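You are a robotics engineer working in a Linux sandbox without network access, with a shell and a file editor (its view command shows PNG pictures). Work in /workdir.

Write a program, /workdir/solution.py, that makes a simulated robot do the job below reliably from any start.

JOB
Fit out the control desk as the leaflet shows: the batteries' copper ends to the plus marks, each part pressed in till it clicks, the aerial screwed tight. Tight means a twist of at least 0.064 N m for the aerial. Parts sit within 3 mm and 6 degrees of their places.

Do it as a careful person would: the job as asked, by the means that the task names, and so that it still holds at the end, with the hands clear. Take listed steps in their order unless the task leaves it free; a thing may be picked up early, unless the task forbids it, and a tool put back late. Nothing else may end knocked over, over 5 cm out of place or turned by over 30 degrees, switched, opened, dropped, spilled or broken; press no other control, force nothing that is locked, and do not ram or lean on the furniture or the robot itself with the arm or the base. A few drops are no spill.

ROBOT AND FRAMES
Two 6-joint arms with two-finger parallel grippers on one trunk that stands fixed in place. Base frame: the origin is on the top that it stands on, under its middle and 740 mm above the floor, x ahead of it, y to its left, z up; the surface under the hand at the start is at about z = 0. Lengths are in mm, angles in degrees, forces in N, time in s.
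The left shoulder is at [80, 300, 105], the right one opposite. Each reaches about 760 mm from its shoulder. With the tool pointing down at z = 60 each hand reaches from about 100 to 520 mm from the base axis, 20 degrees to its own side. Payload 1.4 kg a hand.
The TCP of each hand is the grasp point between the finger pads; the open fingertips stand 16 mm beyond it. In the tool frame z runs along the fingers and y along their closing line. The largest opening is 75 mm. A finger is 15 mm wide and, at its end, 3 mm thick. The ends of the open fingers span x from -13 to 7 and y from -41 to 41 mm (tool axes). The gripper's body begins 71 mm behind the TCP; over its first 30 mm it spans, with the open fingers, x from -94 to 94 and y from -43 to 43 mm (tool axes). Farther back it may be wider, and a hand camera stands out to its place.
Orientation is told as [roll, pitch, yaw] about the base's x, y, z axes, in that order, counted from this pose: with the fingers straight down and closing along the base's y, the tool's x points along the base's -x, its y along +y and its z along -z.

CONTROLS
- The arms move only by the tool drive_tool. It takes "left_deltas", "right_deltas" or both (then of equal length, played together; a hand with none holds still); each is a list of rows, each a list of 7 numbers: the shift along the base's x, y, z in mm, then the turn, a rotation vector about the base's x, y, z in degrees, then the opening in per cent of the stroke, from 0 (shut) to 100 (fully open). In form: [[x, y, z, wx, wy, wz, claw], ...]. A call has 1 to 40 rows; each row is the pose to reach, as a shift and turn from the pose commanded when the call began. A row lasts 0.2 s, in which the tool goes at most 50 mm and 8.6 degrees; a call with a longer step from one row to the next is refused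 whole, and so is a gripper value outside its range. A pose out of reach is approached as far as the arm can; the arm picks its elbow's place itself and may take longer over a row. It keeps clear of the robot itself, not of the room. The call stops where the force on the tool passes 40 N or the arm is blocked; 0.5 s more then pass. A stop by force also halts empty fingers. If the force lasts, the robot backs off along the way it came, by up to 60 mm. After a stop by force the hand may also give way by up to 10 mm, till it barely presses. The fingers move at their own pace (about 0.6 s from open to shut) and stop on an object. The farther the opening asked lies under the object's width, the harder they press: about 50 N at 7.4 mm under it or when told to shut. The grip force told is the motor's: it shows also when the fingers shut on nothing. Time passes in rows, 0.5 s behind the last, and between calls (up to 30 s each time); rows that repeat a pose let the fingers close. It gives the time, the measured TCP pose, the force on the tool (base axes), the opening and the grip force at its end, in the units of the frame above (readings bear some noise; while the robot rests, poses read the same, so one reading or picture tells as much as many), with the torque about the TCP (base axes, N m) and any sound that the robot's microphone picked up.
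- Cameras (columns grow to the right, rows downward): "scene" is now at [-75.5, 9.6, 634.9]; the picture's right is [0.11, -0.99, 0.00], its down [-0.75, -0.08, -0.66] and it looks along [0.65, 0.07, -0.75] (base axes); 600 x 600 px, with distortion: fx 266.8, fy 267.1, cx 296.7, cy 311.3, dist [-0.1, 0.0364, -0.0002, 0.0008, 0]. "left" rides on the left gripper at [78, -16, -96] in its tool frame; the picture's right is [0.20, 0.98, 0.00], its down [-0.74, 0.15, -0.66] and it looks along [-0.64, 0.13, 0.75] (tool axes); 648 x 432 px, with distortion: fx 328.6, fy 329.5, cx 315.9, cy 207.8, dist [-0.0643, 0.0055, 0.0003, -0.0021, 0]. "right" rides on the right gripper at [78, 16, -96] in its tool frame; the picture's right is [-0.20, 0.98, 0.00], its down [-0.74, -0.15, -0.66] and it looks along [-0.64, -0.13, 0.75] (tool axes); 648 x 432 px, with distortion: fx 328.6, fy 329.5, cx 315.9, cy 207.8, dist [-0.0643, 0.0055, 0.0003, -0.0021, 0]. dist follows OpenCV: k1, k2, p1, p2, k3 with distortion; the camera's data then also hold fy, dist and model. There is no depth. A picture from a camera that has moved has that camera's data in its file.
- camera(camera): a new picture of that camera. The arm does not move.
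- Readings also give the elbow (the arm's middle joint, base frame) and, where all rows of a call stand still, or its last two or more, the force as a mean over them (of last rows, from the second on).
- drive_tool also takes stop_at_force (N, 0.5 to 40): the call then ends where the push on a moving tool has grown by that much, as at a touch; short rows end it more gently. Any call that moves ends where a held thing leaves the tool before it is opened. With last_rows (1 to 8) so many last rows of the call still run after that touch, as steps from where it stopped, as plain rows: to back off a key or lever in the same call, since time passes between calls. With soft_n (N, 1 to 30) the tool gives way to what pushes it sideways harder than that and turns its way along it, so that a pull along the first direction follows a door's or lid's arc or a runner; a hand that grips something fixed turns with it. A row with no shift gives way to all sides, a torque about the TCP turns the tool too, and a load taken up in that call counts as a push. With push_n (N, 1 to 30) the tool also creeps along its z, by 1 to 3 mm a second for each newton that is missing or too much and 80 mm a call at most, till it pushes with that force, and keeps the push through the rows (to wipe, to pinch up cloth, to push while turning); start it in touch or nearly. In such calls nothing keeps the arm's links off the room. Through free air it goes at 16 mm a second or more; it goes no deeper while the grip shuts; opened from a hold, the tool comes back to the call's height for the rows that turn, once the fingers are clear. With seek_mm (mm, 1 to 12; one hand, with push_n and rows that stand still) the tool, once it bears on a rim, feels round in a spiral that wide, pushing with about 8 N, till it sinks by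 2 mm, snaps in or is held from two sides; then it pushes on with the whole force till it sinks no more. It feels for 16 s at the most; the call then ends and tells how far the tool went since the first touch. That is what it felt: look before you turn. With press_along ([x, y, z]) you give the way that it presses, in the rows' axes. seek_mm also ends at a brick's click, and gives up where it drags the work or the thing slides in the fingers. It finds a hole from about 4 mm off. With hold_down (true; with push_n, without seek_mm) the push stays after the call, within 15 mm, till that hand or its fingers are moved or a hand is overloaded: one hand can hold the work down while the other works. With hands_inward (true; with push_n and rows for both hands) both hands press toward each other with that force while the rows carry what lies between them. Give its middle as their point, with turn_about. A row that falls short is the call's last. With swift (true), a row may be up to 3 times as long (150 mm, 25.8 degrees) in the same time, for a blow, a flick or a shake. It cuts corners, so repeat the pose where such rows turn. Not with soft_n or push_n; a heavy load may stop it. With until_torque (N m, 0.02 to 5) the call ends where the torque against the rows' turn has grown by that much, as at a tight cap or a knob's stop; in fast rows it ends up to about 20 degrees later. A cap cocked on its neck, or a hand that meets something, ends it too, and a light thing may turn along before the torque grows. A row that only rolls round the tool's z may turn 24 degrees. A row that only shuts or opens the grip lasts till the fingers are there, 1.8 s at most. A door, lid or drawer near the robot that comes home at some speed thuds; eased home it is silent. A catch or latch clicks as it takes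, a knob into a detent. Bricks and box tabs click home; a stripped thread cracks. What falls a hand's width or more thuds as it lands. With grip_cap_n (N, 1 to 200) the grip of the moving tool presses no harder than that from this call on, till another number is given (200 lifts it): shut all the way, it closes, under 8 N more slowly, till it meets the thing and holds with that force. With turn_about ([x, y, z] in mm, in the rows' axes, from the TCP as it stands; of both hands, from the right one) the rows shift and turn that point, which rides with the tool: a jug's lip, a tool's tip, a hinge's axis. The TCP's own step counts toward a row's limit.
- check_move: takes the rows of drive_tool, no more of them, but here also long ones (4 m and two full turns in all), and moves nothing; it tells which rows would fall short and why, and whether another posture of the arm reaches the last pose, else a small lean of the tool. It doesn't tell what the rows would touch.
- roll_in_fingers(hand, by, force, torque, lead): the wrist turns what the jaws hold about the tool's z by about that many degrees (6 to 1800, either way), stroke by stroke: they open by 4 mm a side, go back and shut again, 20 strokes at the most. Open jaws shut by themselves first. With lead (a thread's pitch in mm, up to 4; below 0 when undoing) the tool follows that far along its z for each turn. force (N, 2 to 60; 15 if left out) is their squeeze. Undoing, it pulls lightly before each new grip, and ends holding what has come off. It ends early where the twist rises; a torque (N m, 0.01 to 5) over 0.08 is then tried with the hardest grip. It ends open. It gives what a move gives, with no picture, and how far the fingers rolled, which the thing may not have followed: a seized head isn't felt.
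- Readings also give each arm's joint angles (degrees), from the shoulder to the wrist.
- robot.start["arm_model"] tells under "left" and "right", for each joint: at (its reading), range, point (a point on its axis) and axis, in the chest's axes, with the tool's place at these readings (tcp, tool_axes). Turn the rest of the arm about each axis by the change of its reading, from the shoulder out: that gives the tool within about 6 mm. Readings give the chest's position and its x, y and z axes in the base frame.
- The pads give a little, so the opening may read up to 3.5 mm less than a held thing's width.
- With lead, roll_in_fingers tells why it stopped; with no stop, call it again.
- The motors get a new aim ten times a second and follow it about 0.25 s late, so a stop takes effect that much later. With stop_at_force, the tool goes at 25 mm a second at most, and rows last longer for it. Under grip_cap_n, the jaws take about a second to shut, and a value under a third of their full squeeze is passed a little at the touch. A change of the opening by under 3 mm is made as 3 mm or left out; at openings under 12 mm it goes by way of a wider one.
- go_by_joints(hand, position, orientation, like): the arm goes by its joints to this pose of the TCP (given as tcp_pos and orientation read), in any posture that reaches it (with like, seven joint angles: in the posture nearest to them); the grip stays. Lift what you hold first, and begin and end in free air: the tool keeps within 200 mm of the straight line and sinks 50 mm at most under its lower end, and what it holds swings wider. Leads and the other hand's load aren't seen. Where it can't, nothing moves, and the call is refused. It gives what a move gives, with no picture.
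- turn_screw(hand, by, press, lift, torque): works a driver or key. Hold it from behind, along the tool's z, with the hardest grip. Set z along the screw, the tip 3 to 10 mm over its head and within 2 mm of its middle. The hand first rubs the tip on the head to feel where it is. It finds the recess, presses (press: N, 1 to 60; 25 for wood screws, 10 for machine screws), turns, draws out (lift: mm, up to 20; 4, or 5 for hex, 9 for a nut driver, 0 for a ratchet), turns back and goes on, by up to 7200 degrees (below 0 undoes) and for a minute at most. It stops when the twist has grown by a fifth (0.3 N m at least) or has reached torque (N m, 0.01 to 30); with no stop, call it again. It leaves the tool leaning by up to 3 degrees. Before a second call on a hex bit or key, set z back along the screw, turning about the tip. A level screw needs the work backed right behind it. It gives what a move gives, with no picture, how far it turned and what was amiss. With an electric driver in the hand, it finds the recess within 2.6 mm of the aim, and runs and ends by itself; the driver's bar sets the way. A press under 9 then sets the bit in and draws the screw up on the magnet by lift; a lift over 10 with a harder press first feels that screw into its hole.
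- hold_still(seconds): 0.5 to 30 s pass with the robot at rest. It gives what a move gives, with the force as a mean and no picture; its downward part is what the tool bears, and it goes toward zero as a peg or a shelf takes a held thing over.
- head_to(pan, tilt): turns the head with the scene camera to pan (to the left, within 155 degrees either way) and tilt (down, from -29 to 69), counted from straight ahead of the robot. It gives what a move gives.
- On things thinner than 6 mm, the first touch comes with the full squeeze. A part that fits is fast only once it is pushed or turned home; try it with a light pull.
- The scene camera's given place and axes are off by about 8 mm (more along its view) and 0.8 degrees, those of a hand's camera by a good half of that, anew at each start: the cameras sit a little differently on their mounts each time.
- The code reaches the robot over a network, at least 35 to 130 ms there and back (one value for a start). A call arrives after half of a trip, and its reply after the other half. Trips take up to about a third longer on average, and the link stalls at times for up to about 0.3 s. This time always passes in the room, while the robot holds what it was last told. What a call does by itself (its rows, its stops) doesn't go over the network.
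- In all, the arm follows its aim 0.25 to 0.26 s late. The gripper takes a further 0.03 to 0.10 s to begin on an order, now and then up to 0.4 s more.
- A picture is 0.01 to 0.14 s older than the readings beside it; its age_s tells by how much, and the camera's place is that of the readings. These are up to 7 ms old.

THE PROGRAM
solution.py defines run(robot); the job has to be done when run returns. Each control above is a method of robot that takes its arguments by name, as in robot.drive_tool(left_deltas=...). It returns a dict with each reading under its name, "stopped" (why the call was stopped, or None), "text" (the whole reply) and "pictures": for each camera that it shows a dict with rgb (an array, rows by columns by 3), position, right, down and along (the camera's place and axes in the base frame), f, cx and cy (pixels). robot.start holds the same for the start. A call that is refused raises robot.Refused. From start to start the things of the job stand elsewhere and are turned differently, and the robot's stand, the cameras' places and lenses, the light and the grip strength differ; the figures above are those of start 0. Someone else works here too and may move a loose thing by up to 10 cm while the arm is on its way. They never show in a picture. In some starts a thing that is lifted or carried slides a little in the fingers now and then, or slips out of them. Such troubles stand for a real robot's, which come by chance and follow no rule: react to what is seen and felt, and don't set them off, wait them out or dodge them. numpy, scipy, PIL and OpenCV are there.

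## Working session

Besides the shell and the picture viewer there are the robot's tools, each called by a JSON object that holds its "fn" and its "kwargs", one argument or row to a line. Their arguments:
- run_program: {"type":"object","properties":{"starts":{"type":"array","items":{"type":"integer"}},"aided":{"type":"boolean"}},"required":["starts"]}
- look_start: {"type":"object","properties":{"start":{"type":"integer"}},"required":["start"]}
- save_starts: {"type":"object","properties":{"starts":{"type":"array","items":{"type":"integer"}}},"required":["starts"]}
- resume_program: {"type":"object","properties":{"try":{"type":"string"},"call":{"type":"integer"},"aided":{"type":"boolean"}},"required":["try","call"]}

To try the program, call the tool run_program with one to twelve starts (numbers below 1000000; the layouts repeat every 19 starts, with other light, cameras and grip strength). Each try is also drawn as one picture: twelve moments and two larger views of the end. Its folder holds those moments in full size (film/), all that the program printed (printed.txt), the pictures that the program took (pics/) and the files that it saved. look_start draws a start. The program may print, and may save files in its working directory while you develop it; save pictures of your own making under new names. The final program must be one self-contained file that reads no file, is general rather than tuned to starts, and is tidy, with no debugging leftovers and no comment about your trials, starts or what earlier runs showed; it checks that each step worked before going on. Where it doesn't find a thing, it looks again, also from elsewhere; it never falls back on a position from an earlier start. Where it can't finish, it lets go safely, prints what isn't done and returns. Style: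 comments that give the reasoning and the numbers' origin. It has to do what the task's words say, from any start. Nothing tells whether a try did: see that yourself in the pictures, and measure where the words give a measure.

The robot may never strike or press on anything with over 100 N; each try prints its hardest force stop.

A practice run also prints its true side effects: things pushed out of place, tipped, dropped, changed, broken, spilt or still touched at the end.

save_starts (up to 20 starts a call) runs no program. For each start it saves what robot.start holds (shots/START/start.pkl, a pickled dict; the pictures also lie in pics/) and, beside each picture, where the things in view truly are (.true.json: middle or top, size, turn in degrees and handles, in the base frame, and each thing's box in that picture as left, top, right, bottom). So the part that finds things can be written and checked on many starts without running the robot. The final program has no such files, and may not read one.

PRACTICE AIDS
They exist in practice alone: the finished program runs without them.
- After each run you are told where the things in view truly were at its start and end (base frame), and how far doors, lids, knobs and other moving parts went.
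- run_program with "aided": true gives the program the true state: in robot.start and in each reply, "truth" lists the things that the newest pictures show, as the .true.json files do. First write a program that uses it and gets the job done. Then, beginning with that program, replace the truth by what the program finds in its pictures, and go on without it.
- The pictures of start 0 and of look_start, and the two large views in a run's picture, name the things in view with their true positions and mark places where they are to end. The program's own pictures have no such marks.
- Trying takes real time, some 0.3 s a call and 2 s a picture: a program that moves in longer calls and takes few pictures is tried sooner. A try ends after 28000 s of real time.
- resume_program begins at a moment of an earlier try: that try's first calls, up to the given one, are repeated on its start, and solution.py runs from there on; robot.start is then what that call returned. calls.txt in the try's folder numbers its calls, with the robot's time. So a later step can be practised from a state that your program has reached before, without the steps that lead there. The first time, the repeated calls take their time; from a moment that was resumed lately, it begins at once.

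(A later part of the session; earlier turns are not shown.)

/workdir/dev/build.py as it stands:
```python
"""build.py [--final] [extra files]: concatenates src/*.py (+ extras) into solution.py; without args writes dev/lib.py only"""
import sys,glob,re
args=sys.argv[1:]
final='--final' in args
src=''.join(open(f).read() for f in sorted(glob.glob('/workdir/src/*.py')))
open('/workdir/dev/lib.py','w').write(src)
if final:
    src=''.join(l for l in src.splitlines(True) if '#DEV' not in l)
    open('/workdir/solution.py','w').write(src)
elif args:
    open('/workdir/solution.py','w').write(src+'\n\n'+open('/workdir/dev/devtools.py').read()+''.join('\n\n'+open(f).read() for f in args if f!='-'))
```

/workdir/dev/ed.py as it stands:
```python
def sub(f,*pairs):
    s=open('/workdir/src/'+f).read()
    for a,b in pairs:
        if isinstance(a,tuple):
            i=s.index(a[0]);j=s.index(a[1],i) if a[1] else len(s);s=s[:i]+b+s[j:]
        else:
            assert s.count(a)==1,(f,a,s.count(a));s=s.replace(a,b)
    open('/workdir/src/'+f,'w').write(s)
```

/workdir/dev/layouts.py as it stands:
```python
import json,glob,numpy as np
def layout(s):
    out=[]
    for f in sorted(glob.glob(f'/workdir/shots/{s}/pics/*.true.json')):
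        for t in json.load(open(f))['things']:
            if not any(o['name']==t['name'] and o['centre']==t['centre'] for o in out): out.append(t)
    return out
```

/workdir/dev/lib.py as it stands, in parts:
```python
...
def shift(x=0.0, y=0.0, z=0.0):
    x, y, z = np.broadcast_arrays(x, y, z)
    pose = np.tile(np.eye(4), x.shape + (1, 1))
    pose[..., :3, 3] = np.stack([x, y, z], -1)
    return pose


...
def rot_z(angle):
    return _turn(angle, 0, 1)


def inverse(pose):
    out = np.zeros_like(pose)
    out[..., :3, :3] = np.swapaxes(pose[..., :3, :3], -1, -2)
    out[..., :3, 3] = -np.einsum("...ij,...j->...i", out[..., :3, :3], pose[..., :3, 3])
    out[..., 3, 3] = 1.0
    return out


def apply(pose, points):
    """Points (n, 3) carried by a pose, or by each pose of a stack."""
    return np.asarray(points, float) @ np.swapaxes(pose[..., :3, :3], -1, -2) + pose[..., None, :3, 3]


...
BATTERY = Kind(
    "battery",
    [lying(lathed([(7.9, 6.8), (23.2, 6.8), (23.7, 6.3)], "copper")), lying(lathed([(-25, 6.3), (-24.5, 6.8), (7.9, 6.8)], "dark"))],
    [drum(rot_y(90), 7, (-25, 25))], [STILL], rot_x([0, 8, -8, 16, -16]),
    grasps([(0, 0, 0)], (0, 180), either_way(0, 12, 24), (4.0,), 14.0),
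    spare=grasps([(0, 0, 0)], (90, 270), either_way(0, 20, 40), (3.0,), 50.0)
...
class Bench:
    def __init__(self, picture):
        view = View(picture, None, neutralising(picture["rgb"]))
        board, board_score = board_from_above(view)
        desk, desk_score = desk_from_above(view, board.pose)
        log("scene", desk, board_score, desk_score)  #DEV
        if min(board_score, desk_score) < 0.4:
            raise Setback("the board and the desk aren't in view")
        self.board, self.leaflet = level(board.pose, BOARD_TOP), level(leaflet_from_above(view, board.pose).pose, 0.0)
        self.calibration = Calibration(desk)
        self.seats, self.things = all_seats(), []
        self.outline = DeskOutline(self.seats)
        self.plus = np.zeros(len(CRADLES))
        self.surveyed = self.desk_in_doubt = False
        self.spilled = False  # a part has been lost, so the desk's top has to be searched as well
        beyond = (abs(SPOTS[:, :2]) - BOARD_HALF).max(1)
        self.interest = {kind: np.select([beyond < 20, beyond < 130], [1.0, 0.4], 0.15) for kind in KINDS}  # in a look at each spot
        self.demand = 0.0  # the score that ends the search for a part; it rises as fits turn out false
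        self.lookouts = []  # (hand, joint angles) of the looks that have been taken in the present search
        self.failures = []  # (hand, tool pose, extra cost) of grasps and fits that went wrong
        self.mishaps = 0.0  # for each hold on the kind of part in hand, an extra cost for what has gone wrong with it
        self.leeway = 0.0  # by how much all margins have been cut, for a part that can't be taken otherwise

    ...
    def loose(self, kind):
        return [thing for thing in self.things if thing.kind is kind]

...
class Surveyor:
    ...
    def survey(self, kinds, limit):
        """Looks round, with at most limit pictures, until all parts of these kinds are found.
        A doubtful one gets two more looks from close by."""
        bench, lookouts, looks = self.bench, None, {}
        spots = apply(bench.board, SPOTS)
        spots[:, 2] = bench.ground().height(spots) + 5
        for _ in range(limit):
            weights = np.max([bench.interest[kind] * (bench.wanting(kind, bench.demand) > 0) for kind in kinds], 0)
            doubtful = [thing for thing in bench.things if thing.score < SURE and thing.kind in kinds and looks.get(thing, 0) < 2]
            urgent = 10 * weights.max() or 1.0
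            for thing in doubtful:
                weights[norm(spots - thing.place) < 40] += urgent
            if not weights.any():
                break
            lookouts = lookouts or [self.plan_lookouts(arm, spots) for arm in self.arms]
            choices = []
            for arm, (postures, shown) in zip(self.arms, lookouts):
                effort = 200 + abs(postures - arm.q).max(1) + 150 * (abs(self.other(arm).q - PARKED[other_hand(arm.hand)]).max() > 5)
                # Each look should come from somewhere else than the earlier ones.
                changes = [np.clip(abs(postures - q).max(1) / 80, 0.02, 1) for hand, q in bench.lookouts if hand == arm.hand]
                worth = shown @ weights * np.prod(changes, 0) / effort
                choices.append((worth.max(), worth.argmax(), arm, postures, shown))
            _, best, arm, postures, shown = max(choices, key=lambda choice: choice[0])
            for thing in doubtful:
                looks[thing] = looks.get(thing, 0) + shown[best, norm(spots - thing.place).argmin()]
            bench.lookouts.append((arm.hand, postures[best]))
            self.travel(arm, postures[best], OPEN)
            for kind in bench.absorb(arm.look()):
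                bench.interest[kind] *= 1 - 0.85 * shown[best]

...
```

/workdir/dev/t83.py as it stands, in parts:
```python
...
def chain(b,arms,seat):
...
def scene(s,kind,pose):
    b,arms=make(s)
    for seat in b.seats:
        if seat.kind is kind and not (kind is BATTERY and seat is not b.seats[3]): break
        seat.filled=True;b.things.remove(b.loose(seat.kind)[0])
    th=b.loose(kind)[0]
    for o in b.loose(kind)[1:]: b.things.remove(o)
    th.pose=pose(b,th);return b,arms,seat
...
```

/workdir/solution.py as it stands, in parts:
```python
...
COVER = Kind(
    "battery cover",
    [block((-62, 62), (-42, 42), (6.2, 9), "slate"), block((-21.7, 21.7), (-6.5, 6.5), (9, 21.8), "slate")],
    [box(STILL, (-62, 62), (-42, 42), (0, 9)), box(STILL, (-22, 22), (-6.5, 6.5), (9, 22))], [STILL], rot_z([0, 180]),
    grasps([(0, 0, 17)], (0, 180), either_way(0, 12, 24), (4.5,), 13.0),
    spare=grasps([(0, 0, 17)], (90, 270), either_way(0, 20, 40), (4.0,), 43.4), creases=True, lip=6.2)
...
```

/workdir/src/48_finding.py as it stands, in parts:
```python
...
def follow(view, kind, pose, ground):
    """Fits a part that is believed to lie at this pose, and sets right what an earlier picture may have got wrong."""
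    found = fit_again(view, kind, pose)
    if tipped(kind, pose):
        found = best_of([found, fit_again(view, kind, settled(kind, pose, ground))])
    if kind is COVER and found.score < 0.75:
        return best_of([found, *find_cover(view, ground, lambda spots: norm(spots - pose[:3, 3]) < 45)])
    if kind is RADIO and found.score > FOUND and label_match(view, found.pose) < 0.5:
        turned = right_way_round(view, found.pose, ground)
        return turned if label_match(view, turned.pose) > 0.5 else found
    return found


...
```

```bash
cd /workdir/dev; sed -i 's/bench\.lookouts/bench.looked_from/g; s/self\.lookouts = \[\]/self.looked_from = []/' ../src/*.py; python3 build.py; cat t83.py
```

```text
# odd rests and odd places: is there a chain of moves?
from t15 import *
def chain(b,arms,seat):
    o='';b.mishaps=0.0;b.leeway=0;b.failures=[];n=0
    while n<12:
        n+=1
        p=best_plan(b,arms,seat)
        if p is None:
            if b.leeway>=4.5: return o+'FAIL'
            b.leeway+=1.5;b.failures=[];o+='~';continue
        a=p.arm;a.q=PARKED[a.hand];idle=other_hand(a.hand);a.width=p.width+8
        try: find_route(a,b.calibration.joints(a.hand,way_in(p.tool,p.back)[3]),b.obstacles()+arm_boxes(idle,PARKED[idle]),p.width+8)
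        except OutOfReach:
            b.failures.append((a.hand,p.tool,np.inf));o+='x';n-=0.75;continue
        o+=f'{p.arm.hand[0]}{p.hold}/{p.cost:.0f}'
        if p.stopover is None: return o
        p.thing.pose=p.stopover;o+='>'
    return o+'LONG'
def scene(s,kind,pose):
    b,arms=make(s)
    for seat in b.seats:
        if seat.kind is kind and not (kind is BATTERY and seat is not b.seats[3]): break
        seat.filled=True;b.things.remove(b.loose(seat.kind)[0])
    th=b.loose(kind)[0]
    for o in b.loose(kind)[1:]: b.things.remove(o)
    th.pose=pose(b,th);return b,arms,seat
if __name__=='__main__':
    for yaw in (-179,-150,90):
        b,arms,seat=scene(18,BATTERY,lambda b,t:shift(30,186,7)@rot_z(yaw));print('battery',yaw,chain(b,arms,seat),flush=True)
    rng=np.random.default_rng(0)
    for kind,rests in ((RADIO,(2,3,4,5,5)),(KNOB,(1,2,2)),(PLUG,(2,2))):
        for r in rests:
            s=rng.integers(19);t0=time.time()
            def pose(b,th):
                P=free_placements(b,th,kind.rests[r],6);return P[rng.integers(len(P))]
            b,arms,seat=scene(s,kind,pose);print(kind.name,r,s,b.loose(kind)[0].place,chain(b,arms,seat),'%.0fs'%(time.time()-t0),flush=True)
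```

```bash
cd /workdir/dev; sed -n 1,40p t15.py; cat > t102.py <<'E'
# a battery that has rolled to the leaflet's foot: is there a chain of moves?
from t83 import *
import multiprocessing as mp
def one(c):
    s,y,x,yaw=c
    def pose(b,th):
        tl={t['name']:t for t in layout(s)}['control desk leaflet']
        b.leaflet=shift(*tl['centre'][:2])@rot_z(tl['yaw']+90)@shift(-96.5)
        return b.leaflet@shift(x,y,6.8)@rot_z(yaw)
    b,arms,seat=scene(s,BATTERY,pose);t0=time.time();p=b.loose(BATTERY)[0].place
    return c,p,round(apply(inverse(b.board),[p])[0,0]-150),chain(b,arms,seat),round(time.time()-t0)
C=[(s,y,x,yaw) for s,ys in ((15,(58,150,-50)),(1,(100,180)),(4,(100,190)),(11,(0,-150)),(2,(150,))) for y in ys for x,yaw in ((-6,90),(-10,-90),(-14,90))]
with mp.Pool(2) as P_:
    for r in P_.imap(one,C): print(*r,flush=True)
E
time python3 t102.py
```

```text
from data import *
from layouts import layout
import lib,time
lib.log=lambda *a:None
class Rb: pass
def truth_pose(t,G):
    k=K[t['name']];c=t['centre'];tilt=t.get('tilt',0)
    rest=k.rests[0] if k is BATTERY or tilt<45 else k.rests[1]
    p=shift(c[0],c[1],0)@rot_z(t['yaw']+90*(k is JOYSTICK and tilt>45))@rest
    return come_to_rest(k,shift(z=G.height(p[:3,3]))@p,G)
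def make(s):
    st=pickle.load(open(f'../shots/{s}/start.pkl','rb'));L=layout(s);N={t['name']:t for t in L}
    b=Bench.__new__(Bench);d=N['control desk'];b.calibration=Calibration([*d['centre'][:2],d['yaw']])
    b.board=board_of(s);t=N['control desk leaflet'];b.leaflet=shift(*t['centre'][:2],0)@rot_z(t['yaw']+90)@shift(-96.5)
    b.seats=all_seats();b.things=[];b.surveyed=True;b.failures=[];b.outline=DeskOutline(b.seats);b.spilled=False;b.gone=[];b.leeway=0.0
    for t in L:
        if t['name'] in K:
            th=Thing(K[t['name']]);th.pose=truth_pose(t,b.ground());th.score=1;b.things.append(th)
            if t['name']=='arming plug' and t['tilt']<45: th.pose=shift(*t['centre'][:2],10)
    r=Rb();r.start=st
    return b,[Arm(r,h,b.calibration) for h in SIDE]
if __name__=='__main__':
  for s in map(int,sys.argv[1:]):
    b,arms=make(s);out=[];t0=time.time()
    for seat in b.seats:
        o=seat.kind.name[:3]+':';b.mishaps=0.0
        for n in range(4):
            P=b.loose(seat.kind)
            if not P: o+='none';break
            p=best_plan(b,arms,seat)
            if p is None: o+="FAIL"+str(P[0].place[:2].round());b.things.remove(P[0]);break
            o+=f'{p.arm.hand[0]}{p.hold}/{p.cost:.0f}'
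            if p.stopover is None: b.things.remove(p.thing);break
            p.thing.pose=p.stopover;o+='>'
        seat.filled=True;out.append(o)
    print(s,*out,'%.0fs'%(time.time()-t0),flush=True)
(15, 58, -6, 90) [500.6 144.7   6.8] 31 l19/172>r5/6 2
(15, 58, -10, -90) [496.5 145.9   6.8] 27 l14/153>r5/6 1
(15, 58, -14, 90) [492.6 144.5   6.8] 23 l0/45 0
(15, 150, -6, 90) [497.4 236.7   6.8] 27 l19/170>r5/6 1
(15, 150, -10, -90) [493.3 237.8   6.8] 23 l14/152>r5/6 1
(15, 150, -14, 90) [489.4 236.4   6.8] 19 l0/40 0
(15, -50, -6, 90) [504.3  36.8   6.8] 34 l19/174>r5/6 1
(15, -50, -10, -90) [500.3  38.    6.8] 30 l14/156>r5/6 1
(15, -50, -14, 90) [496.3  36.5   6.8] 26 l16/140>r5/6 1
(1, 100, -6, 90) [453.2 145.1   6.8] 33 l19/167>l5/6 1
(1, 100, -10, -90) [449.3 146.5   6.8] 29 l14/149>l5/6 1
(1, 100, -14, 90) [445.3 145.3   6.8] 25 l5/36 0
(1, 180, -6, 90) [454.6 225.1   6.8] 35 l19/166>l5/6 1
(1, 180, -10, -90) [450.7 226.5   6.8] 31 l14/148>l5/6 1
(1, 180, -14, 90) [446.6 225.3   6.8] 27 l5/34 0
(4, 100, -6, 90) [498.   57.9   6.8] 28 l19/177>r5/6 1
(4, 100, -10, -90) [494.1  59.3   6.8] 24 l14/155>r5/6 1
(4, 100, -14, 90) [490.   58.1   6.8] 20 l0/62 0
(4, 190, -6, 90) [501.2 147.8   6.8] 31 l19/171>r5/6 1
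(4, 190, -10, -90) [497.2 149.3   6.8] 27 l14/152>r5/6 1
(4, 190, -14, 90) [493.2 148.1   6.8] 23 l0/53 0
(11, 0, -6, 90) [500.5 250.3   6.8] 30 l19/168>l0/6 1
(11, 0, -10, -90) [496.5 251.7   6.8] 26 l14/150>l0/6 1
(11, 0, -14, 90) [492.5 250.3   6.8] 22 l0/39 0
(11, -150, -6, 90) [500.5 100.3   6.8] 30 l19/170>l0/6 1
(11, -150, -10, -90) [496.5 101.7   6.8] 26 l14/152>l0/6 1
(11, -150, -14, 90) [492.5 100.3   6.8] 22 l0/45 0multiprocessing.pool.RemoteTraceback: 
"""
Traceback (most recent call last):
  File "/workdir/dev/t102.py", line 10, in one
    b,arms,seat=scene(s,BATTERY,pose);t0=time.time();p=b.loose(BATTERY)[0].place
                ~~~~~^^^^^^^^^^^^^^^^
  File "/workdir/dev/t83.py", line 24, in scene
    th=b.loose(kind)[0]
       ~~~~~~~~~~~~~^^^
IndexError: list index out of range
"""

The above exception was the direct cause of the following exception:

Traceback (most recent call last):
  File "/workdir/dev/t102.py", line 14, in <module>
    for r in P_.imap(one,C): print(*r,flush=True)
             ~~~~~~~^^^^^^^
IndexError: list index out of range

real	0m15.673s
user	0m28.698s
sys	0m0.680s
```

```bash
cd /workdir; cat src/78_fitting.py src/79_screwing.py; sed -n '/^def fit(/,$p' src/30_vision.py
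```

```text
# ---------------------------------------------------------------------------
# Bringing a part into its socket and pressing it home
# ---------------------------------------------------------------------------

CAPTURE = 1.3  # mm; the sockets' play and the parts' chamfers take up this much
TOUCH = 5.0  # N; enough to slide a part in, too little to tilt it in the fingers on a rim
PRESS_STEPS = (12, 20, 27, 34, 41, 48, 55, 62)  # N as commanded; friction and the links' give take about a third
PRESS_LIMIT = 33.0  # N as read; push fits need up to 30, and a call stops at 40


def in_socket(seat, seen):
    """Whether a part that is seen this far from its seat (shift and turn) is in the socket."""
    sunk = seat.depth - 3 - seen[2]  # the deeper it is below the rim, the less else can speak against that
    return sunk > 0 and norm(seen[:2]) < 2.5 + 0.3 * sunk and norm(seen[3:]) < 6 + 0.3 * sunk


class Misjudgement:
    """By how much the pictures may misplace the held part against its socket, as weights on a grid of errors.

    The error is largest along the line of sight. Each touch on the rim, whose height is known, narrows it down.
    """

    def __init__(self, sight):
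        self.errors = np.stack(grid(*[np.arange(-6, 6.1, 0.4)] * 3), 1)
        along = self.errors @ sight
        self.weights = np.exp(-0.5 * ((along / 2) ** 2 + (norm(self.errors) ** 2 - along**2) / 0.8**2))

    def entered(self, seen, depth, tested=0.0):
        """The chance that the part is in its socket, given where it is seen to have come to rest.

        tested: from this chance on the matter is put to the test, so if the search then goes on, it was the rim.
        """
        true = seen - self.errors
        aside, height = norm(true[:, :2]), true[:, 2]
        inside = 0.5 * np.exp(-0.5 * (aside / 0.6) ** 2) * ramp(height, depth - 1.2, depth - 2.4) / depth
        on_rim = 0.04 * np.exp(-0.5 * ((height - depth) / 0.6) ** 2) * ramp(aside, 0.5 * CAPTURE, 1.3 * CAPTURE) + 3e-4
        chance = self.weights @ inside / (self.weights @ (inside + on_rim))
        self.weights *= on_rim + inside * (chance <= tested)
        self.weights /= self.weights.sum()
        return chance

    def likeliest(self):
        """Where the part should seem to be for the best chance of going in."""
        likely = self.errors[np.argsort(-self.weights)[:400]], np.sort(self.weights)[::-1][:400]
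        near = np.exp(-0.5 * (norm(likely[0][:, None, :2] - likely[0][:, :2]) / (0.7 * CAPTURE)) ** 2) * likely[1]
        best = near[near.sum(1).argmax()]
        return best @ likely[0] / best.sum()


class Fitter(Handler):
    def see_desk(self, arm, view, last=None):
        """The desk's pose as this picture has it. last: as it was seen from nearly the same place."""
        bench = self.bench
        bare = view.blocked.copy()
        if arm.load is not None:
            view.cover(arm.load.kind.shape.solids, arm.tool @ arm.in_hand, 4)
        if last is None:
            seen = fit(bench.outline, bench.desk, [view], [4, 4, 3, 1, 1, 2], (9, 6, 3, 2))
        else:
            seen = fit(bench.outline, last, [view], [1.5, 1.5, 1.5, 0.5, 0.5, 0.5], (5, 3, 2))
        if seen.share < 0.7:
            searched = search_desk(bench.outline, view, bench.desk, 18, 7.5)
            seen = searched if searched.count > 1.25 * seen.count else seen
        view.blocked = bare
        log("   desk", gap(bench.desk, seen.pose), seen.share, seen.count)  #DEV
        if seen.share < np.interp(seen.count, [12, 13, 30], [1.1, 0.8, 0.5]):  # a close view shows few of its edges
            bench.desk_in_doubt = True
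            raise Setback("the desk isn't where it was")
        mm, degrees = apart(bench.desk, level(seen.pose, DESK_TOP))
        if seen.share > 0.7 and seen.count > 40 and (mm > 6 or degrees > 2):  # more than the calibration errs by
            bench.calibration.move_desk(seen.pose)
        return seen.pose

    def sight(self, arm, last=None):
        """Measures the held part and the desk in one picture, so that the arm's own errors drop out."""
        view = arm.look()
        desk = self.see_desk(arm, view, last)
        self.check_load(arm, view, [(DESK_BODY, desk)])
        keep("lineup", view=view, kind=arm.load.kind.name, pose=arm.load.pose, desk=desk, width=arm.width, tool=arm.tool)  #DEV
        return desk

    def bring_over(self, arm, seat, local):
        """Carries the part to above its socket. Gives the desk as seen from there, and what that view leaves in doubt."""
        self.reach(arm, shift(z=[max(LIFT, seat.depth + 24), 0]) @ self.bench.desk @ local @ inverse(arm.in_hand))
        desk = self.sight(arm)
        return desk, Misjudgement(unit((desk @ local - arm.tool @ arm.mount)[:3, 3]))

    def touch(self, arm, seat, local, desk, aside):
        """Sets the part down on its socket, aiming this far aside, and leaves a light push on it.

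        Gives that push, the desk as it is then seen, and how far from its seat the part is seen.
        """
        aim = shift(*(aside + seat.depth * UP))
        log("   aim", aside)  #DEV
        for _ in range(3):  # a part that has swung in the fingers changes the hand's pose, and needs another look
            self.make_sure_of_room(arm, local)
            arm.ease(shift(z=9) @ aim @ desk @ local @ inverse(arm.in_hand), 2)
            desk = self.sight(arm, desk)
            if (np.array(apart(shift(z=9) @ aim @ desk @ local, arm.load.pose)) < (4.5, 5)).all():
                break
        self.make_sure_of_room(arm, local)
        arm.ease(shift(z=1) @ aim @ desk @ local @ inverse(arm.in_hand), 3)
        arm.lower(seat.depth + 7)
        push = Push(arm)
        push.to(TOUCH)
        desk = self.sight(arm, desk)
        log("   touch", gap(desk @ local, arm.load.pose), "of", seat.depth, "z", arm.tool[2, 3])  #DEV
        return push, desk, gap(desk @ local, arm.load.pose)[:3]

    def lift_off(self, arm, seat, push, seen):
        push.to(0.0)
        if not arm.rise(max(seat.depth + 6 - seen[2], 6), 4.0):
            raise Setback(f"the {seat.kind.name} sticks in its socket")

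    def make_sure_of_room(self, arm, local):
        if not self.has_room(arm, self.bench.desk @ local):
            raise Setback(f"the {arm.load.kind.name} can't be fitted as it lies in the fingers")

    def press(self, arm, push, steps=PRESS_STEPS):
        """Pushes harder step by step until the part clicks."""
        try:
            for force in steps:
                if arm.clicked or arm.force[2] > PRESS_LIMIT:
                    break
                push.to(force)
        except Stopped:
            push.force = 0.0  # the robot has taken its command back
        finally:
            push.release()

    def press_in(self, arm, seat, local):
        """Sets the part on its socket again and again till it is in, and presses when that is likely."""
        desk, error = self.bring_over(arm, seat, local)
        for count in range(7):
            push, desk, seen = self.touch(arm, seat, local, desk, error.likeliest())
            tested = 0.2 if count < 2 else 0.001
            chance = error.entered(seen, seat.depth, tested)
            log("   chance", chance)  #DEV
            if chance > tested or arm.clicked:
                with suppress(OutOfReach):  # on the rim, a hard push would swing it in the fingers
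                    self.press(arm, push, PRESS_STEPS if chance > 0.2 else PRESS_STEPS[:2])
                if arm.clicked:
                    return
                desk = self.sight(arm, desk)
                seen = gap(desk @ local, arm.load.pose)
                log("   pressed", seen)  #DEV
                if in_socket(seat, seen):
                    return
            self.lift_off(arm, seat, push, seen)
        raise Setback(f"the {seat.kind.name} doesn't go into its socket")

    def fit_in(self, arm, seat, feel):
        """Brings the held part into its socket by the method feel, lets it go and looks at it."""
        bench, thing = self.bench, arm.load
        pose = self.best_pose(arm, (bench.desk @ seat.local)[None], LEEWAY)
        if pose is None:
            raise Setback(f"the {seat.kind.name} can't be fitted as it lies in the fingers")
        tool = pose @ inverse(arm.in_hand)
        arm.sounds.clear()
        with self.trying(arm, tool):
            try:
                feel(arm, seat, inverse(bench.desk) @ pose)
            except Setback:
                away = apart(arm.tool, tool)[0]
                if arm.width < 2:
                    bench.mark(seat, away < 60)  # it may have dropped in; the next step looks at that
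                    raise
                if away > 25 or not arm.clicked and arm.rise(LIFT):  # a part that is fast has to be let go there
                    raise
        bench.mark(seat, True)
        bench.things.remove(thing)
        seat.home = arm.clicked and seat.kind is not AERIAL
        self.let_go(arm)
        self.inspect(arm, seat)

    def inspect(self, arm, seat):
        """Checks, with the hand clear, that the part is on its seat. Gives the desk as seen, and how much too high the part sits."""
        view = arm.look()
        desk = self.see_desk(arm, view)
        view.blockers = [(DESK_BODY, desk)]
        found = max((fit(seat.kind.shape, shift(z=high) @ desk @ seat.local, [view], [0.7, 0.7, 4, 2, 2, 2], (8, 5, 3, 2))
                     for high in ([0] if seat.home else [0, seat.depth / 2])), key=lambda each: each.share)
        log("   seated", gap(desk @ seat.local, found.pose), found.share, colour_match(view, seat.kind, found.pose))  #DEV
        keep("seated", view=view, kind=seat.kind.name, pose=found.pose, desk=desk, width=arm.width, tool=arm.tool)  #DEV
        if found.share + colour_match(view, seat.kind, found.pose) < (0.55 if seat.home else 0.75):  # 1 or more is usual
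            self.bench.empty(seat)
            raise Setback(f"the {seat.kind.name} isn't in its seat")
        return desk, gap(desk @ seat.local, found.pose)[2]

    def press_again(self, seat):
        """Grips a part that is in its socket but hasn't clicked, and presses it once more.

        It isn't pulled out, as the desk would come along.
        """
        bench, name = self.bench, seat.kind.name
        costs, tools = fit_costs(bench, self.arms, seat, seat)
        side, hold = np.unravel_index(costs.argmin(), costs.shape)
        if costs.min() == np.inf:
            bench.failures.clear()
            raise Setback(f"neither hand can get at the {name}")
        arm = self.arms[side]
        plan = Plan(costs.min(), Thing(seat.kind), arm, hold, tools[side, hold])
        log("PRESS", name, arm.hand, hold, costs.min())  #DEV
        with self.trying(arm, plan.tool):
            self.reach(arm, way_in(plan.tool, plan.back)[[3, 0]], plan.width + 2 * SLACK)
            desk, high = self.inspect(arm, seat)
            arm.sounds.clear()
            self.take_hold(plan, shift(z=np.clip(high, 0, seat.depth)) @ desk @ inverse(bench.desk) @ plan.tool)
            try:
                arm.play([arm.read])  # the part has drawn the hand to its middle
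                self.press(arm, Push(arm))
            finally:
                seat.home = arm.clicked
                self.let_go(arm)
            seat.presses += 1
            if self.inspect(arm, seat)[1] < 1.5 and not seat.home and seat.presses >= 4:
                print(f"No click was heard from the {name}, but it sits as deep as it should.")
                seat.home = True
            if not seat.home:
                raise Setback(f"the {name} doesn't click")


# ---------------------------------------------------------------------------
# The aerial: onto its stud, then round and round in strokes of the wrist
# ---------------------------------------------------------------------------

THREAD = 1080.0  # degrees from where the thread takes to where it is tight
THREAD_RISE = 3.0  # mm that the aerial sinks on that way
STROKE = 21  # poses, 8 degrees apart
TWIST = 0.08  # N m; ends a stroke. The stop comes late, so the twist goes on rising till the pads slip
SQUEEZE = 36.0  # N; the pads then slip at 0.15 to 0.26 N m: well over the 0.064 asked for, and the thread bears it
SLEEVE = inverse(AERIAL.holds[0])  # how the aerial lies in the fingers that turn it
SLEEVE_OPEN = AERIAL.widths[0] + 2 * SLACK + 2


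class Screwer(Fitter):
    turned = 0.0  # degrees that the aerial has been screwed on

    def put_on(self, arm, seat, local):
        """Slips the held aerial over its stud. Nothing clicks here, so this goes by feel: a first touch
        well to the side gives the height of the stud's top, and over the stud it sinks 5 mm below that."""
        self.turned = 0.0
        desk, error = self.bring_over(arm, seat, local)
        # Along the pads' closing line a touch doesn't swing it in the fingers.
        aside, top = 3.5 * unit(arm.tool[:3, 1] * [1, 1, 0]), -np.inf
        for _ in range(8):
            push, desk, seen = self.touch(arm, seat, local, desk, aside)
            heights = np.array([arm.tool[2, 3], seen[2]])  # as felt and as seen
            if (top - heights > (3.0, 1.5)).all():
                push.to(0.0)
                return
            error.entered(seen, seat.depth)
            self.lift_off(arm, seat, push, seen)
            aside, top = error.likeliest(), heights
        raise Setback("the aerial doesn't go onto its stud")

    def stroke(self, arm, tools):
        """Takes the aerial at the first of the tool poses and turns it till the last, or till the twist rises.

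        Ends open and turned back. Gives how far it turned.
        """
        arm.ease(tools[0], 1)
        aims = arm.reading_for(tools)
        aims[:, :3, 3] += (arm.aim - aims[0])[:3, 3]  # the arm's sag stays made up for
        try:
            arm.grip(0, grip_cap_n=SQUEEZE)
            if not 6 < arm.width < AERIAL.widths[0] + 1.5:  # the rod above the sleeve will do as well
                raise Setback("the fingers missed the aerial")
            start = arm.read
            with suppress(Stopped):
                # Aiming 2.5 mm low keeps a light push on it, so that the thread takes.
                arm.play(shift(z=-2.5) @ aims[[*range(1, len(aims)), -1]], until_torque=TWIST)
            turned = -gap(start, arm.read)[5]
            log("   stroke", turned, self.turned, "M", arm.moment * 1000, "F", arm.force, "w", arm.width, arm.sounds)  #DEV
            self.turned += turned
        finally:
            arm.grip(SLEEVE_OPEN, grip_cap_n=200)
        arm.play(aims[min(max(round(turned / 8), 0), len(aims) - 1)::-1])
        return turned

    def tighten(self, seat):
        """It is tight once, near the thread's end, the twist has stopped three strokes in a row at their start."""
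        bench, back = self.bench, back_off(AERIAL, SLEEVE)
        ways = [turning_room(bench, arm, seat, SLEEVE) for arm in self.arms]
        poses, arm = max(zip(ways, self.arms), key=lambda way: min(len(way[0]), STROKE))
        if len(poses) < 4:
            raise Setback("there is no room to turn the aerial")
        holds = poses[max(len(poses) - STROKE, 0) // 2:][:STROKE] @ inverse(SLEEVE)
        span = 8.0 * (len(holds) - 1)

        def tools(desk):
            return shift(z=THREAD_RISE * max(1 - self.turned / THREAD, 0)) @ desk @ holds

        self.reach(arm, way_in(tools(bench.desk)[0], back)[[3, 0]], SLEEVE_OPEN)
        desk, stops = self.inspect(arm, seat)[0], 0
        self.close_in(arm, tools(desk)[0], back)
        try:
            for _ in range(int(1.5 * THREAD / span) + 6):
                stops = stops + 1 if self.stroke(arm, tools(desk)) < min(0.75 * span, 50) else 0
                if stops == 3:
                    break
                desk = self.see_desk(arm, arm.look(), desk)
            seat.home = stops == 3 and self.turned > 0.8 * THREAD
        finally:
            arm.straight(arm.tool @ shift(*back), 9.0)
        self.inspect(arm, seat)
        if not seat.home:
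            raise Setback("the aerial doesn't come tight as it should")
def fit(model, pose, views, spread, reaches=(6, 3, 2), prior=None):
    """Moves the model until its edges lie on the pictures' edges (robust Gauss-Newton).

    spread: how far the pose may stray from the prior (the starting pose if left out), either
    six standard deviations (shift, turn; base axes) or an information matrix.
    """
    prior = pose if prior is None else prior
    trust = np.diag(1.0 / np.square(spread)) if np.ndim(spread) == 1 else spread
    result = Fit(pose)
    for reach in reaches:
        slopes, misses, weights = [], [], []
        for view in views:
            points, pixels, normals, colours = view.edges_of(model, pose)
            if len(points) == 0:
                continue
            found, clear = view.nearest_edges(pixels, normals, colours, reach)
            slope = np.stack([np.sum((view.project(points + 0.1 * axis) - pixels) * normals, 1) / 0.1
                              for axis in np.eye(3)], 1)
            slopes.append(np.c_[slope, np.radians(np.cross(points - pose[:3, 3], slope))])
            misses.append(found)
            weights.append(clear)
        if not slopes:
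            return Fit(pose)
        slopes, misses, clear = np.concatenate(slopes), np.concatenate(misses), np.concatenate(weights)
        step, pull = np.zeros(6), trust @ gap(pose, prior)
        for scale in np.array([1.0, 0.6, 0.4, 0.25, 0.25]) * reach:
            weights = clear / (1 + ((misses - slopes @ step) / scale) ** 2) ** 2 / EDGE_NOISE**2
            information = slopes.T @ (slopes * weights[:, None])
            step = np.linalg.solve(information + trust, slopes.T @ (weights * misses) + pull)
        pose = nudged(pose, step)
        count = np.sum(clear * ramp(abs(misses - slopes @ step), 1.2, 0.6))
        result = Fit(pose, count / len(clear), count, information)
    return result


def edge_field(view, blur):
    """At each pixel a vector across the edge there, of nearly unit length where the edge is clear."""
    grey = cv2.GaussianBlur(np.sqrt(view.rgb.mean(2)), (0, 0), blur)
    slope = np.dstack([cv2.Sobel(grey, -1, 1, 0), cv2.Sobel(grey, -1, 0, 1)])
    return slope / (norm(slope)[..., None] + 0.08 / blur)


def edge_scores(view, field, pixels, normals):
    """For stacks of edge pixels: how strongly the picture has edges there that run the same way."""
    return (np.sum(view.lookup(field, pixels) * normals, -1) ** 2 * view.shows(pixels)).sum(-1)


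def match_plan(view, image, frame, extent, template, yaws):
    """Slides a template over the image as seen from straight above.

    frame: the level plane that is searched; extent: the ranges of its x and y. template(points, turn) gives
    the weights of points round the thing, which turn takes into its frame. Gives the best pose and its score.
    """
    step = 4.0
    x, y = np.meshgrid(*[np.arange(*span, step) for span in extent], indexing="ij")
    points = apply(frame, np.c_[x.ravel(), y.ravel(), np.zeros(x.size)])
    plan = (view.lookup(image, view.project(points)) * view.sees(points)).reshape(x.shape).astype(np.float32)
    reach = np.arange(-(len(x) // 2), len(x) // 2 + 1) * step
    around = np.c_[(*grid(reach, reach), np.zeros(len(reach) ** 2))]
    found = []
    for yaw in yaws:
        weights = template(around, rot_z(-yaw)).reshape(len(reach), -1).astype(np.float32)
        match = cv2.filter2D(plan, -1, weights / weights.clip(0).sum(), borderType=cv2.BORDER_CONSTANT)
        found.append((match.max(), x.flat[match.argmax()], y.flat[match.argmax()], yaw))
    score, x, y, yaw = max(found)
    return frame @ shift(x, y) @ rot_z(yaw), score
```

```bash
cd /workdir; cat src/45_desk.py
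```

```text
# ---------------------------------------------------------------------------
# The control desk. Its frame: the middle of its top face, x toward KEY and PITCH,
# y toward the row of sockets. Sizes were measured from hand-camera pictures.
# ---------------------------------------------------------------------------

BOARD_TOP = 9.0
DESK_HEIGHT = 38.0
DESK_TOP = BOARD_TOP + DESK_HEIGHT
DESK_HALF = (117.0, 67.0)
BAY, BAY_HALF, BAY_FLOOR = (0.0, -18.0), (59.0, 39.0), -22.0
COVER_TOP = 2.8
CRADLES = [(x, y) for y in (-1.0, -35.0) for x in (-28.0, 28.0)]
STICK_POCKETS = [(-89.0, -18.0), (89.0, -18.0)]
AERIAL_STUD, RADIO_POCKET, TRIM_SHAFT, KEY_HOLE = (-90.0, 44.0), (-32.0, 44.0), (34.0, 44.0), (88.0, 44.0)
DESK_BLOCKS = [((-117, -59), (-67, 67), 0), ((59, 117), (-67, 67), 0), ((-59, 59), (-67, -57), 0), ((-59, 59), (21, 67), 0),
               ((-59, 59), (-57, 21), BAY_FLOOR)]  # four round the bay and one under it: x, y, top
DESK_BODY = [block(x, y, (2 - DESK_HEIGHT, top - 0.5), "pale") for x, y, top in DESK_BLOCKS]
DESK_BULK = ([box(np.eye(4), x, y, (-DESK_HEIGHT, top)) for x, y, top in DESK_BLOCKS]
             + [drum(shift(*TRIM_SHAFT), 4, (0, 14)), drum(shift(*AERIAL_STUD), 4, (0, 11))])


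class DeskOutline:
    """The desk's rims and printed marks, as far as the parts in its seats leave them in view."""

    def __init__(self, seats=()):
        self.seats = seats
        self.top = Edges.joined(
            [Edges.rectangle((*centre, 0), (16, 16), "darker", 3.0) for centre in STICK_POCKETS]
            + [Edges.rectangle((*RADIO_POCKET, 0), (22, 11), "darker", 3.0),
               Edges.circle((*KEY_HOLE, 0), 9.3, "red", 24),
               Edges.rectangle((0, 0, 0), DESK_HALF, "any", 6.0, 7.0)])
        self.bay = Edges.rectangle((*BAY, 0), BAY_HALF, "darker", 4.0)
        self.marks = Edges.joined([Edges.rectangle((*centre, -21.7), (22.9, 5.86), "darker", 4.0) for centre in CRADLES])

    @property
    def bay_covered(self):
        return any(seat.filled and seat.kind is COVER for seat in self.seats)

    def edges(self, eye):
        edges = self.top
        if not self.bay_covered:
            points = self.marks.points
            at_rim = points + (eye - points) * (-points[:, 2] / (eye[2] - points[:, 2]))[:, None]
            edges = Edges.joined([edges, self.bay, self.marks[(abs(at_rim[:, :2] - BAY) < np.array(BAY_HALF) - 1).all(1)]])
        for seat in self.seats:
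            if seat.filled:
                edges = edges[~hidden_by(seat.kind.shape.solids, seat.local, edges.points, eye, 0.0)]
        return edges


def desk_pose(x, y, yaw):
    return shift(x, y, DESK_TOP) @ rot_z(yaw)


def desk_from_above(view, board):
    """The desk's rough (x, y, yaw) in a wide picture, by its pale top with the bay in it, and a score."""
    def template(points, turn):
        # From this camera the desk's front, pale or in shade, seems to add about 30 mm to its top.
        top, foot = (apply(turn @ shift(x), points)[:, :2] for x in (0, 30))
        beyond, below = ((abs(each) - DESK_HALF).max(1) for each in (top, foot))
        return np.select([(abs(top - BAY) < BAY_HALF).all(1), beyond < 0, below < 0, np.minimum(beyond, below) < 16], [-0.2, 1, 0, -0.7])

    # The search ends short of the board's far edge, as the leaflet behind it is pale too.
    pose, score = match_plan(view, view.like("pale"), board @ shift(z=DESK_HEIGHT), ((-230, 130), (-310, 310)),
                             template, np.arange(0, 360, 4.0))
    # The outline looks the same turned by half a turn; the rims inside tell the two apart.
    pose = desk_pose(*pose[:2, 3], heading(pose[:2, 0]))
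    fits = [fit(DeskOutline(), pose @ rot_z(flip), [view], [10, 10, 0.1, 0.1, 0.1, 4], (3, 2, 1.5)) for flip in (0, 180)]
    pose = max(fits, key=lambda f: f.count).pose
    return np.array([*pose[:2, 3], heading(pose[:2, 0])]), score


def search_desk(model, view, pose, span, turn):
    """Fits the desk in a hand's picture where it may be off by span mm and turn degrees."""
    points, _, normals, _ = view.edges_of(model, pose)
    points, normals = points[::2] - pose[:3, 3], normals[::2]
    across = np.arange(-span, span + 0.1, 3.0)
    shifts = np.stack(grid(across, across, [-8.0, 0.0, 8.0]), 1)
    field, starts = edge_field(view, 2.5), []
    for yaw in np.arange(-turn, turn + 0.1, 2.5):
        scores = edge_scores(view, field, view.project(apply(rot_z(yaw), points) + pose[:3, 3] + shifts[:, None]), normals)
        starts += [(scores[k], np.r_[shifts[k], 0, 0, yaw]) for k in np.argsort(-scores)[:3]]
    starts.sort(key=lambda s: -s[0])
    return max((fit(model, nudged(pose, step), [view], [10, 10, 10, 4, 4, 4], (10, 7, 4, 3, 2)) for _, step in starts[:6]),
               key=lambda f: f.count)


def desk_balance(view, desk):
    """The gains that make the desk's bare top grey in this camera."""
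    pixels = view.project(apply(desk, np.c_[(*grid(np.arange(-110, 111, 10.0), (-62, 26, 62)), np.zeros(69))]))
    return neutralising(view.lookup(view.picture["rgb"], pixels[view.shows(pixels)]))


def plus_evidence(view, desk):
    """For each cradle, how much more copper-coloured its printed battery is at the +x end than at the other."""
    x, y = grid(np.arange(9.0, 22.0, 1.5), (-4.5, -3, 3, 4.5))  # beside the white signs
    eye, evidence = apply(inverse(desk), [view.eye])[0], []
    for cradle in CRADLES:
        points = np.array([np.c_[end * x, y, np.zeros(len(x))] for end in (1, -1)]) + (*cradle, BAY_FLOOR)
        at_rim = points + (eye - points) * (-BAY_FLOOR / (eye[2] - BAY_FLOOR))
        pixels = view.project(apply(desk, points))
        copper = view.lookup(np.maximum(view.like("copper"), view.like("orange")), pixels)
        copper *= view.shows(pixels) & (abs(at_rim[..., :2] - BAY) < BAY_HALF).all(-1)
        evidence.append(copper[0].mean() - copper[1].mean())
    return np.array(evidence)


class Calibration:
    """A Kalman filter for where the hands truly are, fed by their views of the desk.

    The tool's true pose differs from the read one mainly by a steady offset of each joint,
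    plus a small shift of the arm's base. The desk's (x, y, yaw) is estimated along with them.
    """

    SLOTS = {"left": slice(0, 9), "right": slice(9, 18)}
    DESK = slice(18, 21)

    def __init__(self, desk):
        self.state = np.r_[np.zeros(18), desk]
        # The desk's first pose comes from the scene camera, whose place is only known roughly.
        self.cover = np.diag(np.square([1, 1, 1, 2.5, 2.5, 2.5, 4, 4, 2] * 2 + [15, 15, 2]))

    @property
    def desk(self):
        return desk_pose(*self.state[self.DESK])

    def move_desk(self, pose):
        self.state[self.DESK] = *pose[:2, 3], heading(pose[:2, 0])

    def tool(self, hand, q, state=None):
        """The true tool pose at the read joint angles q."""
        own = (self.state if state is None else state)[self.SLOTS[hand]]
        return shift(*own[6:]) @ forward(hand, q + own[:6])

    def joints(self, hand, tool):
        """The joint angles that are read when the tool truly is at this pose."""
        own = self.state[self.SLOTS[hand]]
        return solve(hand, shift(*-own[6:]) @ tool) - own[:6]

    def learn(self, hand, q, seen):
        """Takes in the desk as fitted in a picture that was placed by the present calibration."""
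        tool = self.tool(hand, q)

        def miss(state):
            return gap(tool @ inverse(self.tool(hand, q, state)) @ desk_pose(*state[self.DESK]), seen.pose)

        # Steady offsets explain the readings to about 0.6 mm and 0.15 degrees.
        noise = np.linalg.inv(seen.information + 1e-3 * np.eye(6)) + np.diag(np.square([0.7] * 3 + [0.17] * 3))
        state = self.state
        for _ in range(2):
            now = miss(state)
            slope = np.stack([(now - miss(state + 0.01 * e)) / 0.01 for e in np.eye(21)], 1)
            expected = slope @ self.cover @ slope.T + noise
            innovation = now + slope @ (state - self.state)
            gain = self.cover @ slope.T @ np.linalg.inv(expected)
            state = self.state + gain @ innovation
        self.state, self.cover = state, self.cover - gain @ slope @ self.cover
```

```bash
cd /workdir/dev; cat > /tmp/e.py <<'E'
from ed import sub
sub('48_finding.py',
("    if kind is COVER and found.score < 0.75:\n","    if kind is COVER and found.score < 0.75:  # less than a right fit mostly has, so it is looked for afresh round there\n"))
E
PYTHONPATH=.:$PYTHONPATH python3 /tmp/e.py; python3 build.py; python3 build.py --final; python3 chk.py ../solution.py; cp ../solution.py final_candidate_033.py; diff final_candidate_026.py ../solution.py; grep -n -i -E "DEV|log\(|keep\(|truth|pickle|open\(" ../solution.py; timeout 200 python3 mock.py 15 2>&1 | tail -5
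```

```text
undefined []
unused ['run']
unused attrs []
edges ['eye']
long lines []
825,827c825,827
< LEAFLET_LEAN = rot_y(30)
< LEAFLET_SHEET = box(LEAFLET_LEAN, (0, 60), (-210, 210), (0, 305))
< LEAFLET_BODY = [Solid(apply(LEAFLET_LEAN, list(itertools.product((1, 20), (-210, 210), (0, 305)))), "pale", 50)]
---
> LEAFLET_LEAN = shift(z=5) @ rot_y(30)  # it is a thick card on its back edge, so its face begins above the table
> LEAFLET_SHEET = box(LEAFLET_LEAN, (0, 60), (-210, 210), (0, 300))
> LEAFLET_BODY = [Solid(apply(LEAFLET_LEAN, list(itertools.product((1, 20), (-210, 210), (0, 300)))), "pale", 50)]
830c830
< _corners = apply(LEAFLET_LEAN, [(0, -210, 150), (0, -210, 1), (0, 210, 1), (0, 210, 150)])
---
> _corners = apply(LEAFLET_LEAN, [(0, -210, 150), (0, -210, 0), (0, 210, 0), (0, 210, 150)])
942a943
> COVER_HANDLE = Shape(COVER.shape.solids[1:], creases=True)
1114a1116,1117
>     if kind is COVER:  # a corner of the mat or a shadow can pass for its plate, but has no handle
>         found.score *= ramp(support(view, COVER_HANDLE, found.pose), 0.2, 0.5)
1139,1140c1142,1145
<     if kind is COVER and found.score > 0.3:  # it has no colour to go by, and its long sides still fit when it is off lengthwise
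<         return best_of(fit_loose(view, kind, found.pose @ shift(x)) for x in either_way(0, 6, 12, 18))
---
>     if kind is COVER and found.share > 0.35:
>         # It has no colour to go by. Its long sides still fit when it is off lengthwise, and its shadow's when it is off sideways.
>         for steps in (shift(x=np.array(either_way(6, 12, 18))), shift(y=np.array(either_way(7, 14)))):
>             found = best_of([found, *[fit_loose(view, kind, found.pose @ step) for step in steps]])
1151a1157,1158
>     if kind is COVER and found.score < 0.75:  # less than a right fit mostly has, so it is looked for afresh round there
>         return best_of([found, *find_cover(view, ground, lambda spots: norm(spots - pose[:3, 3]) < 45)])
1221c1228
<     rim = Edges.rectangle((0, 0, 9), (62, 42), "any", 12.0)
---
>     rim = Edges.joined([Edges.rectangle((0, 0, 9), (62, 42), "any", 12.0), Edges.rectangle((0, 0, 21.8), (21.7, 6.5), "any", 8.0)])
1240c1247,1250
<     return [best_of(fit_again(view, COVER, rested) for _, pose in starts[:3] for rested in (pose, come_to_rest(COVER, pose, ground)))]
---
>     fits = [fit_loose(view, COVER, rested, 7.0) for _, pose in starts[:4] for rested in (pose, come_to_rest(COVER, pose, ground))]
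>     # One that is off lengthwise scores low for its handle, so the one with the most edges is followed up as well.
>     leads = dict.fromkeys([best_of(fits), max(fits, key=lambda found: found.share)])
>     return [best_of(fit_again(view, COVER, lead.pose) for lead in leads)]
1655a1666
>         self.looked_from = []  # (hand, joint angles) of the looks that have been taken in the present search
1758d1768
<         slight = [3, 3, 1, 0.1, 0.1, 0.5]
1760c1770
<         board = fit(MAT_OUTLINE, self.board, [view], slight, (10, 6, 3, 2))
---
>         board = fit(MAT_OUTLINE, self.board, [view], [3, 3, 1, 0.1, 0.1, 0.5], (10, 6, 3, 2))
1762c1772
<         leaflet = fit(LEAFLET_OUTLINE, self.leaflet, [view], slight, (10, 6, 3, 2))
---
>         leaflet = fit(LEAFLET_OUTLINE, self.leaflet, [view], [5, 3, 1, 0.1, 0.1, 0.5], (16, 8, 4, 2))
1765c1775
<         if leaflet.share > 0.5 and leaflet.count > 20:
---
>         if leaflet.share > 0.5 and leaflet.count > 12:
2137c2147,2149
<                 worth = shown @ weights / effort
---
>                 # Each look should come from somewhere else than the earlier ones.
>                 changes = [np.clip(abs(postures - q).max(1) / 80, 0.02, 1) for hand, q in bench.looked_from if hand == arm.hand]
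>                 worth = shown @ weights * np.prod(changes, 0) / effort
2140d2151
<             seen = shown[best].copy()
2142,2144c2153,2154
<                 looks[thing] = looks.get(thing, 0) + seen[norm(spots - thing.place).argmin()]
<             # The next look should come from somewhere else.
<             shown *= np.minimum(abs(postures - postures[best]).max(1) / 80, 1)[:, None]
---
>                 looks[thing] = looks.get(thing, 0) + shown[best, norm(spots - thing.place).argmin()]
>             bench.looked_from.append((arm.hand, postures[best]))
2147c2157
<                 bench.interest[kind] *= 1 - 0.85 * seen
---
>                 bench.interest[kind] *= 1 - 0.85 * shown[best]
2685c2695
<         self.bench.mishaps = np.zeros(len(seat.kind.holds))
---
>         self.bench.mishaps, self.bench.looked_from = np.zeros(len(seat.kind.holds)), []
347:    logs = np.log(pixels.reshape(-1, 3) + 4.0)
514:    six standard deviations (shift, turn; base axes) or an information matrix.
Looking round: the left hand's camera doesn't find the desk
Looking round: the left hand's camera doesn't find the desk
Looking round: the left hand's camera doesn't find the desk
Not fitted: battery, battery, battery, battery, battery cover, radio module, trim knob, arming plug, joystick module, joystick module, aerial
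```

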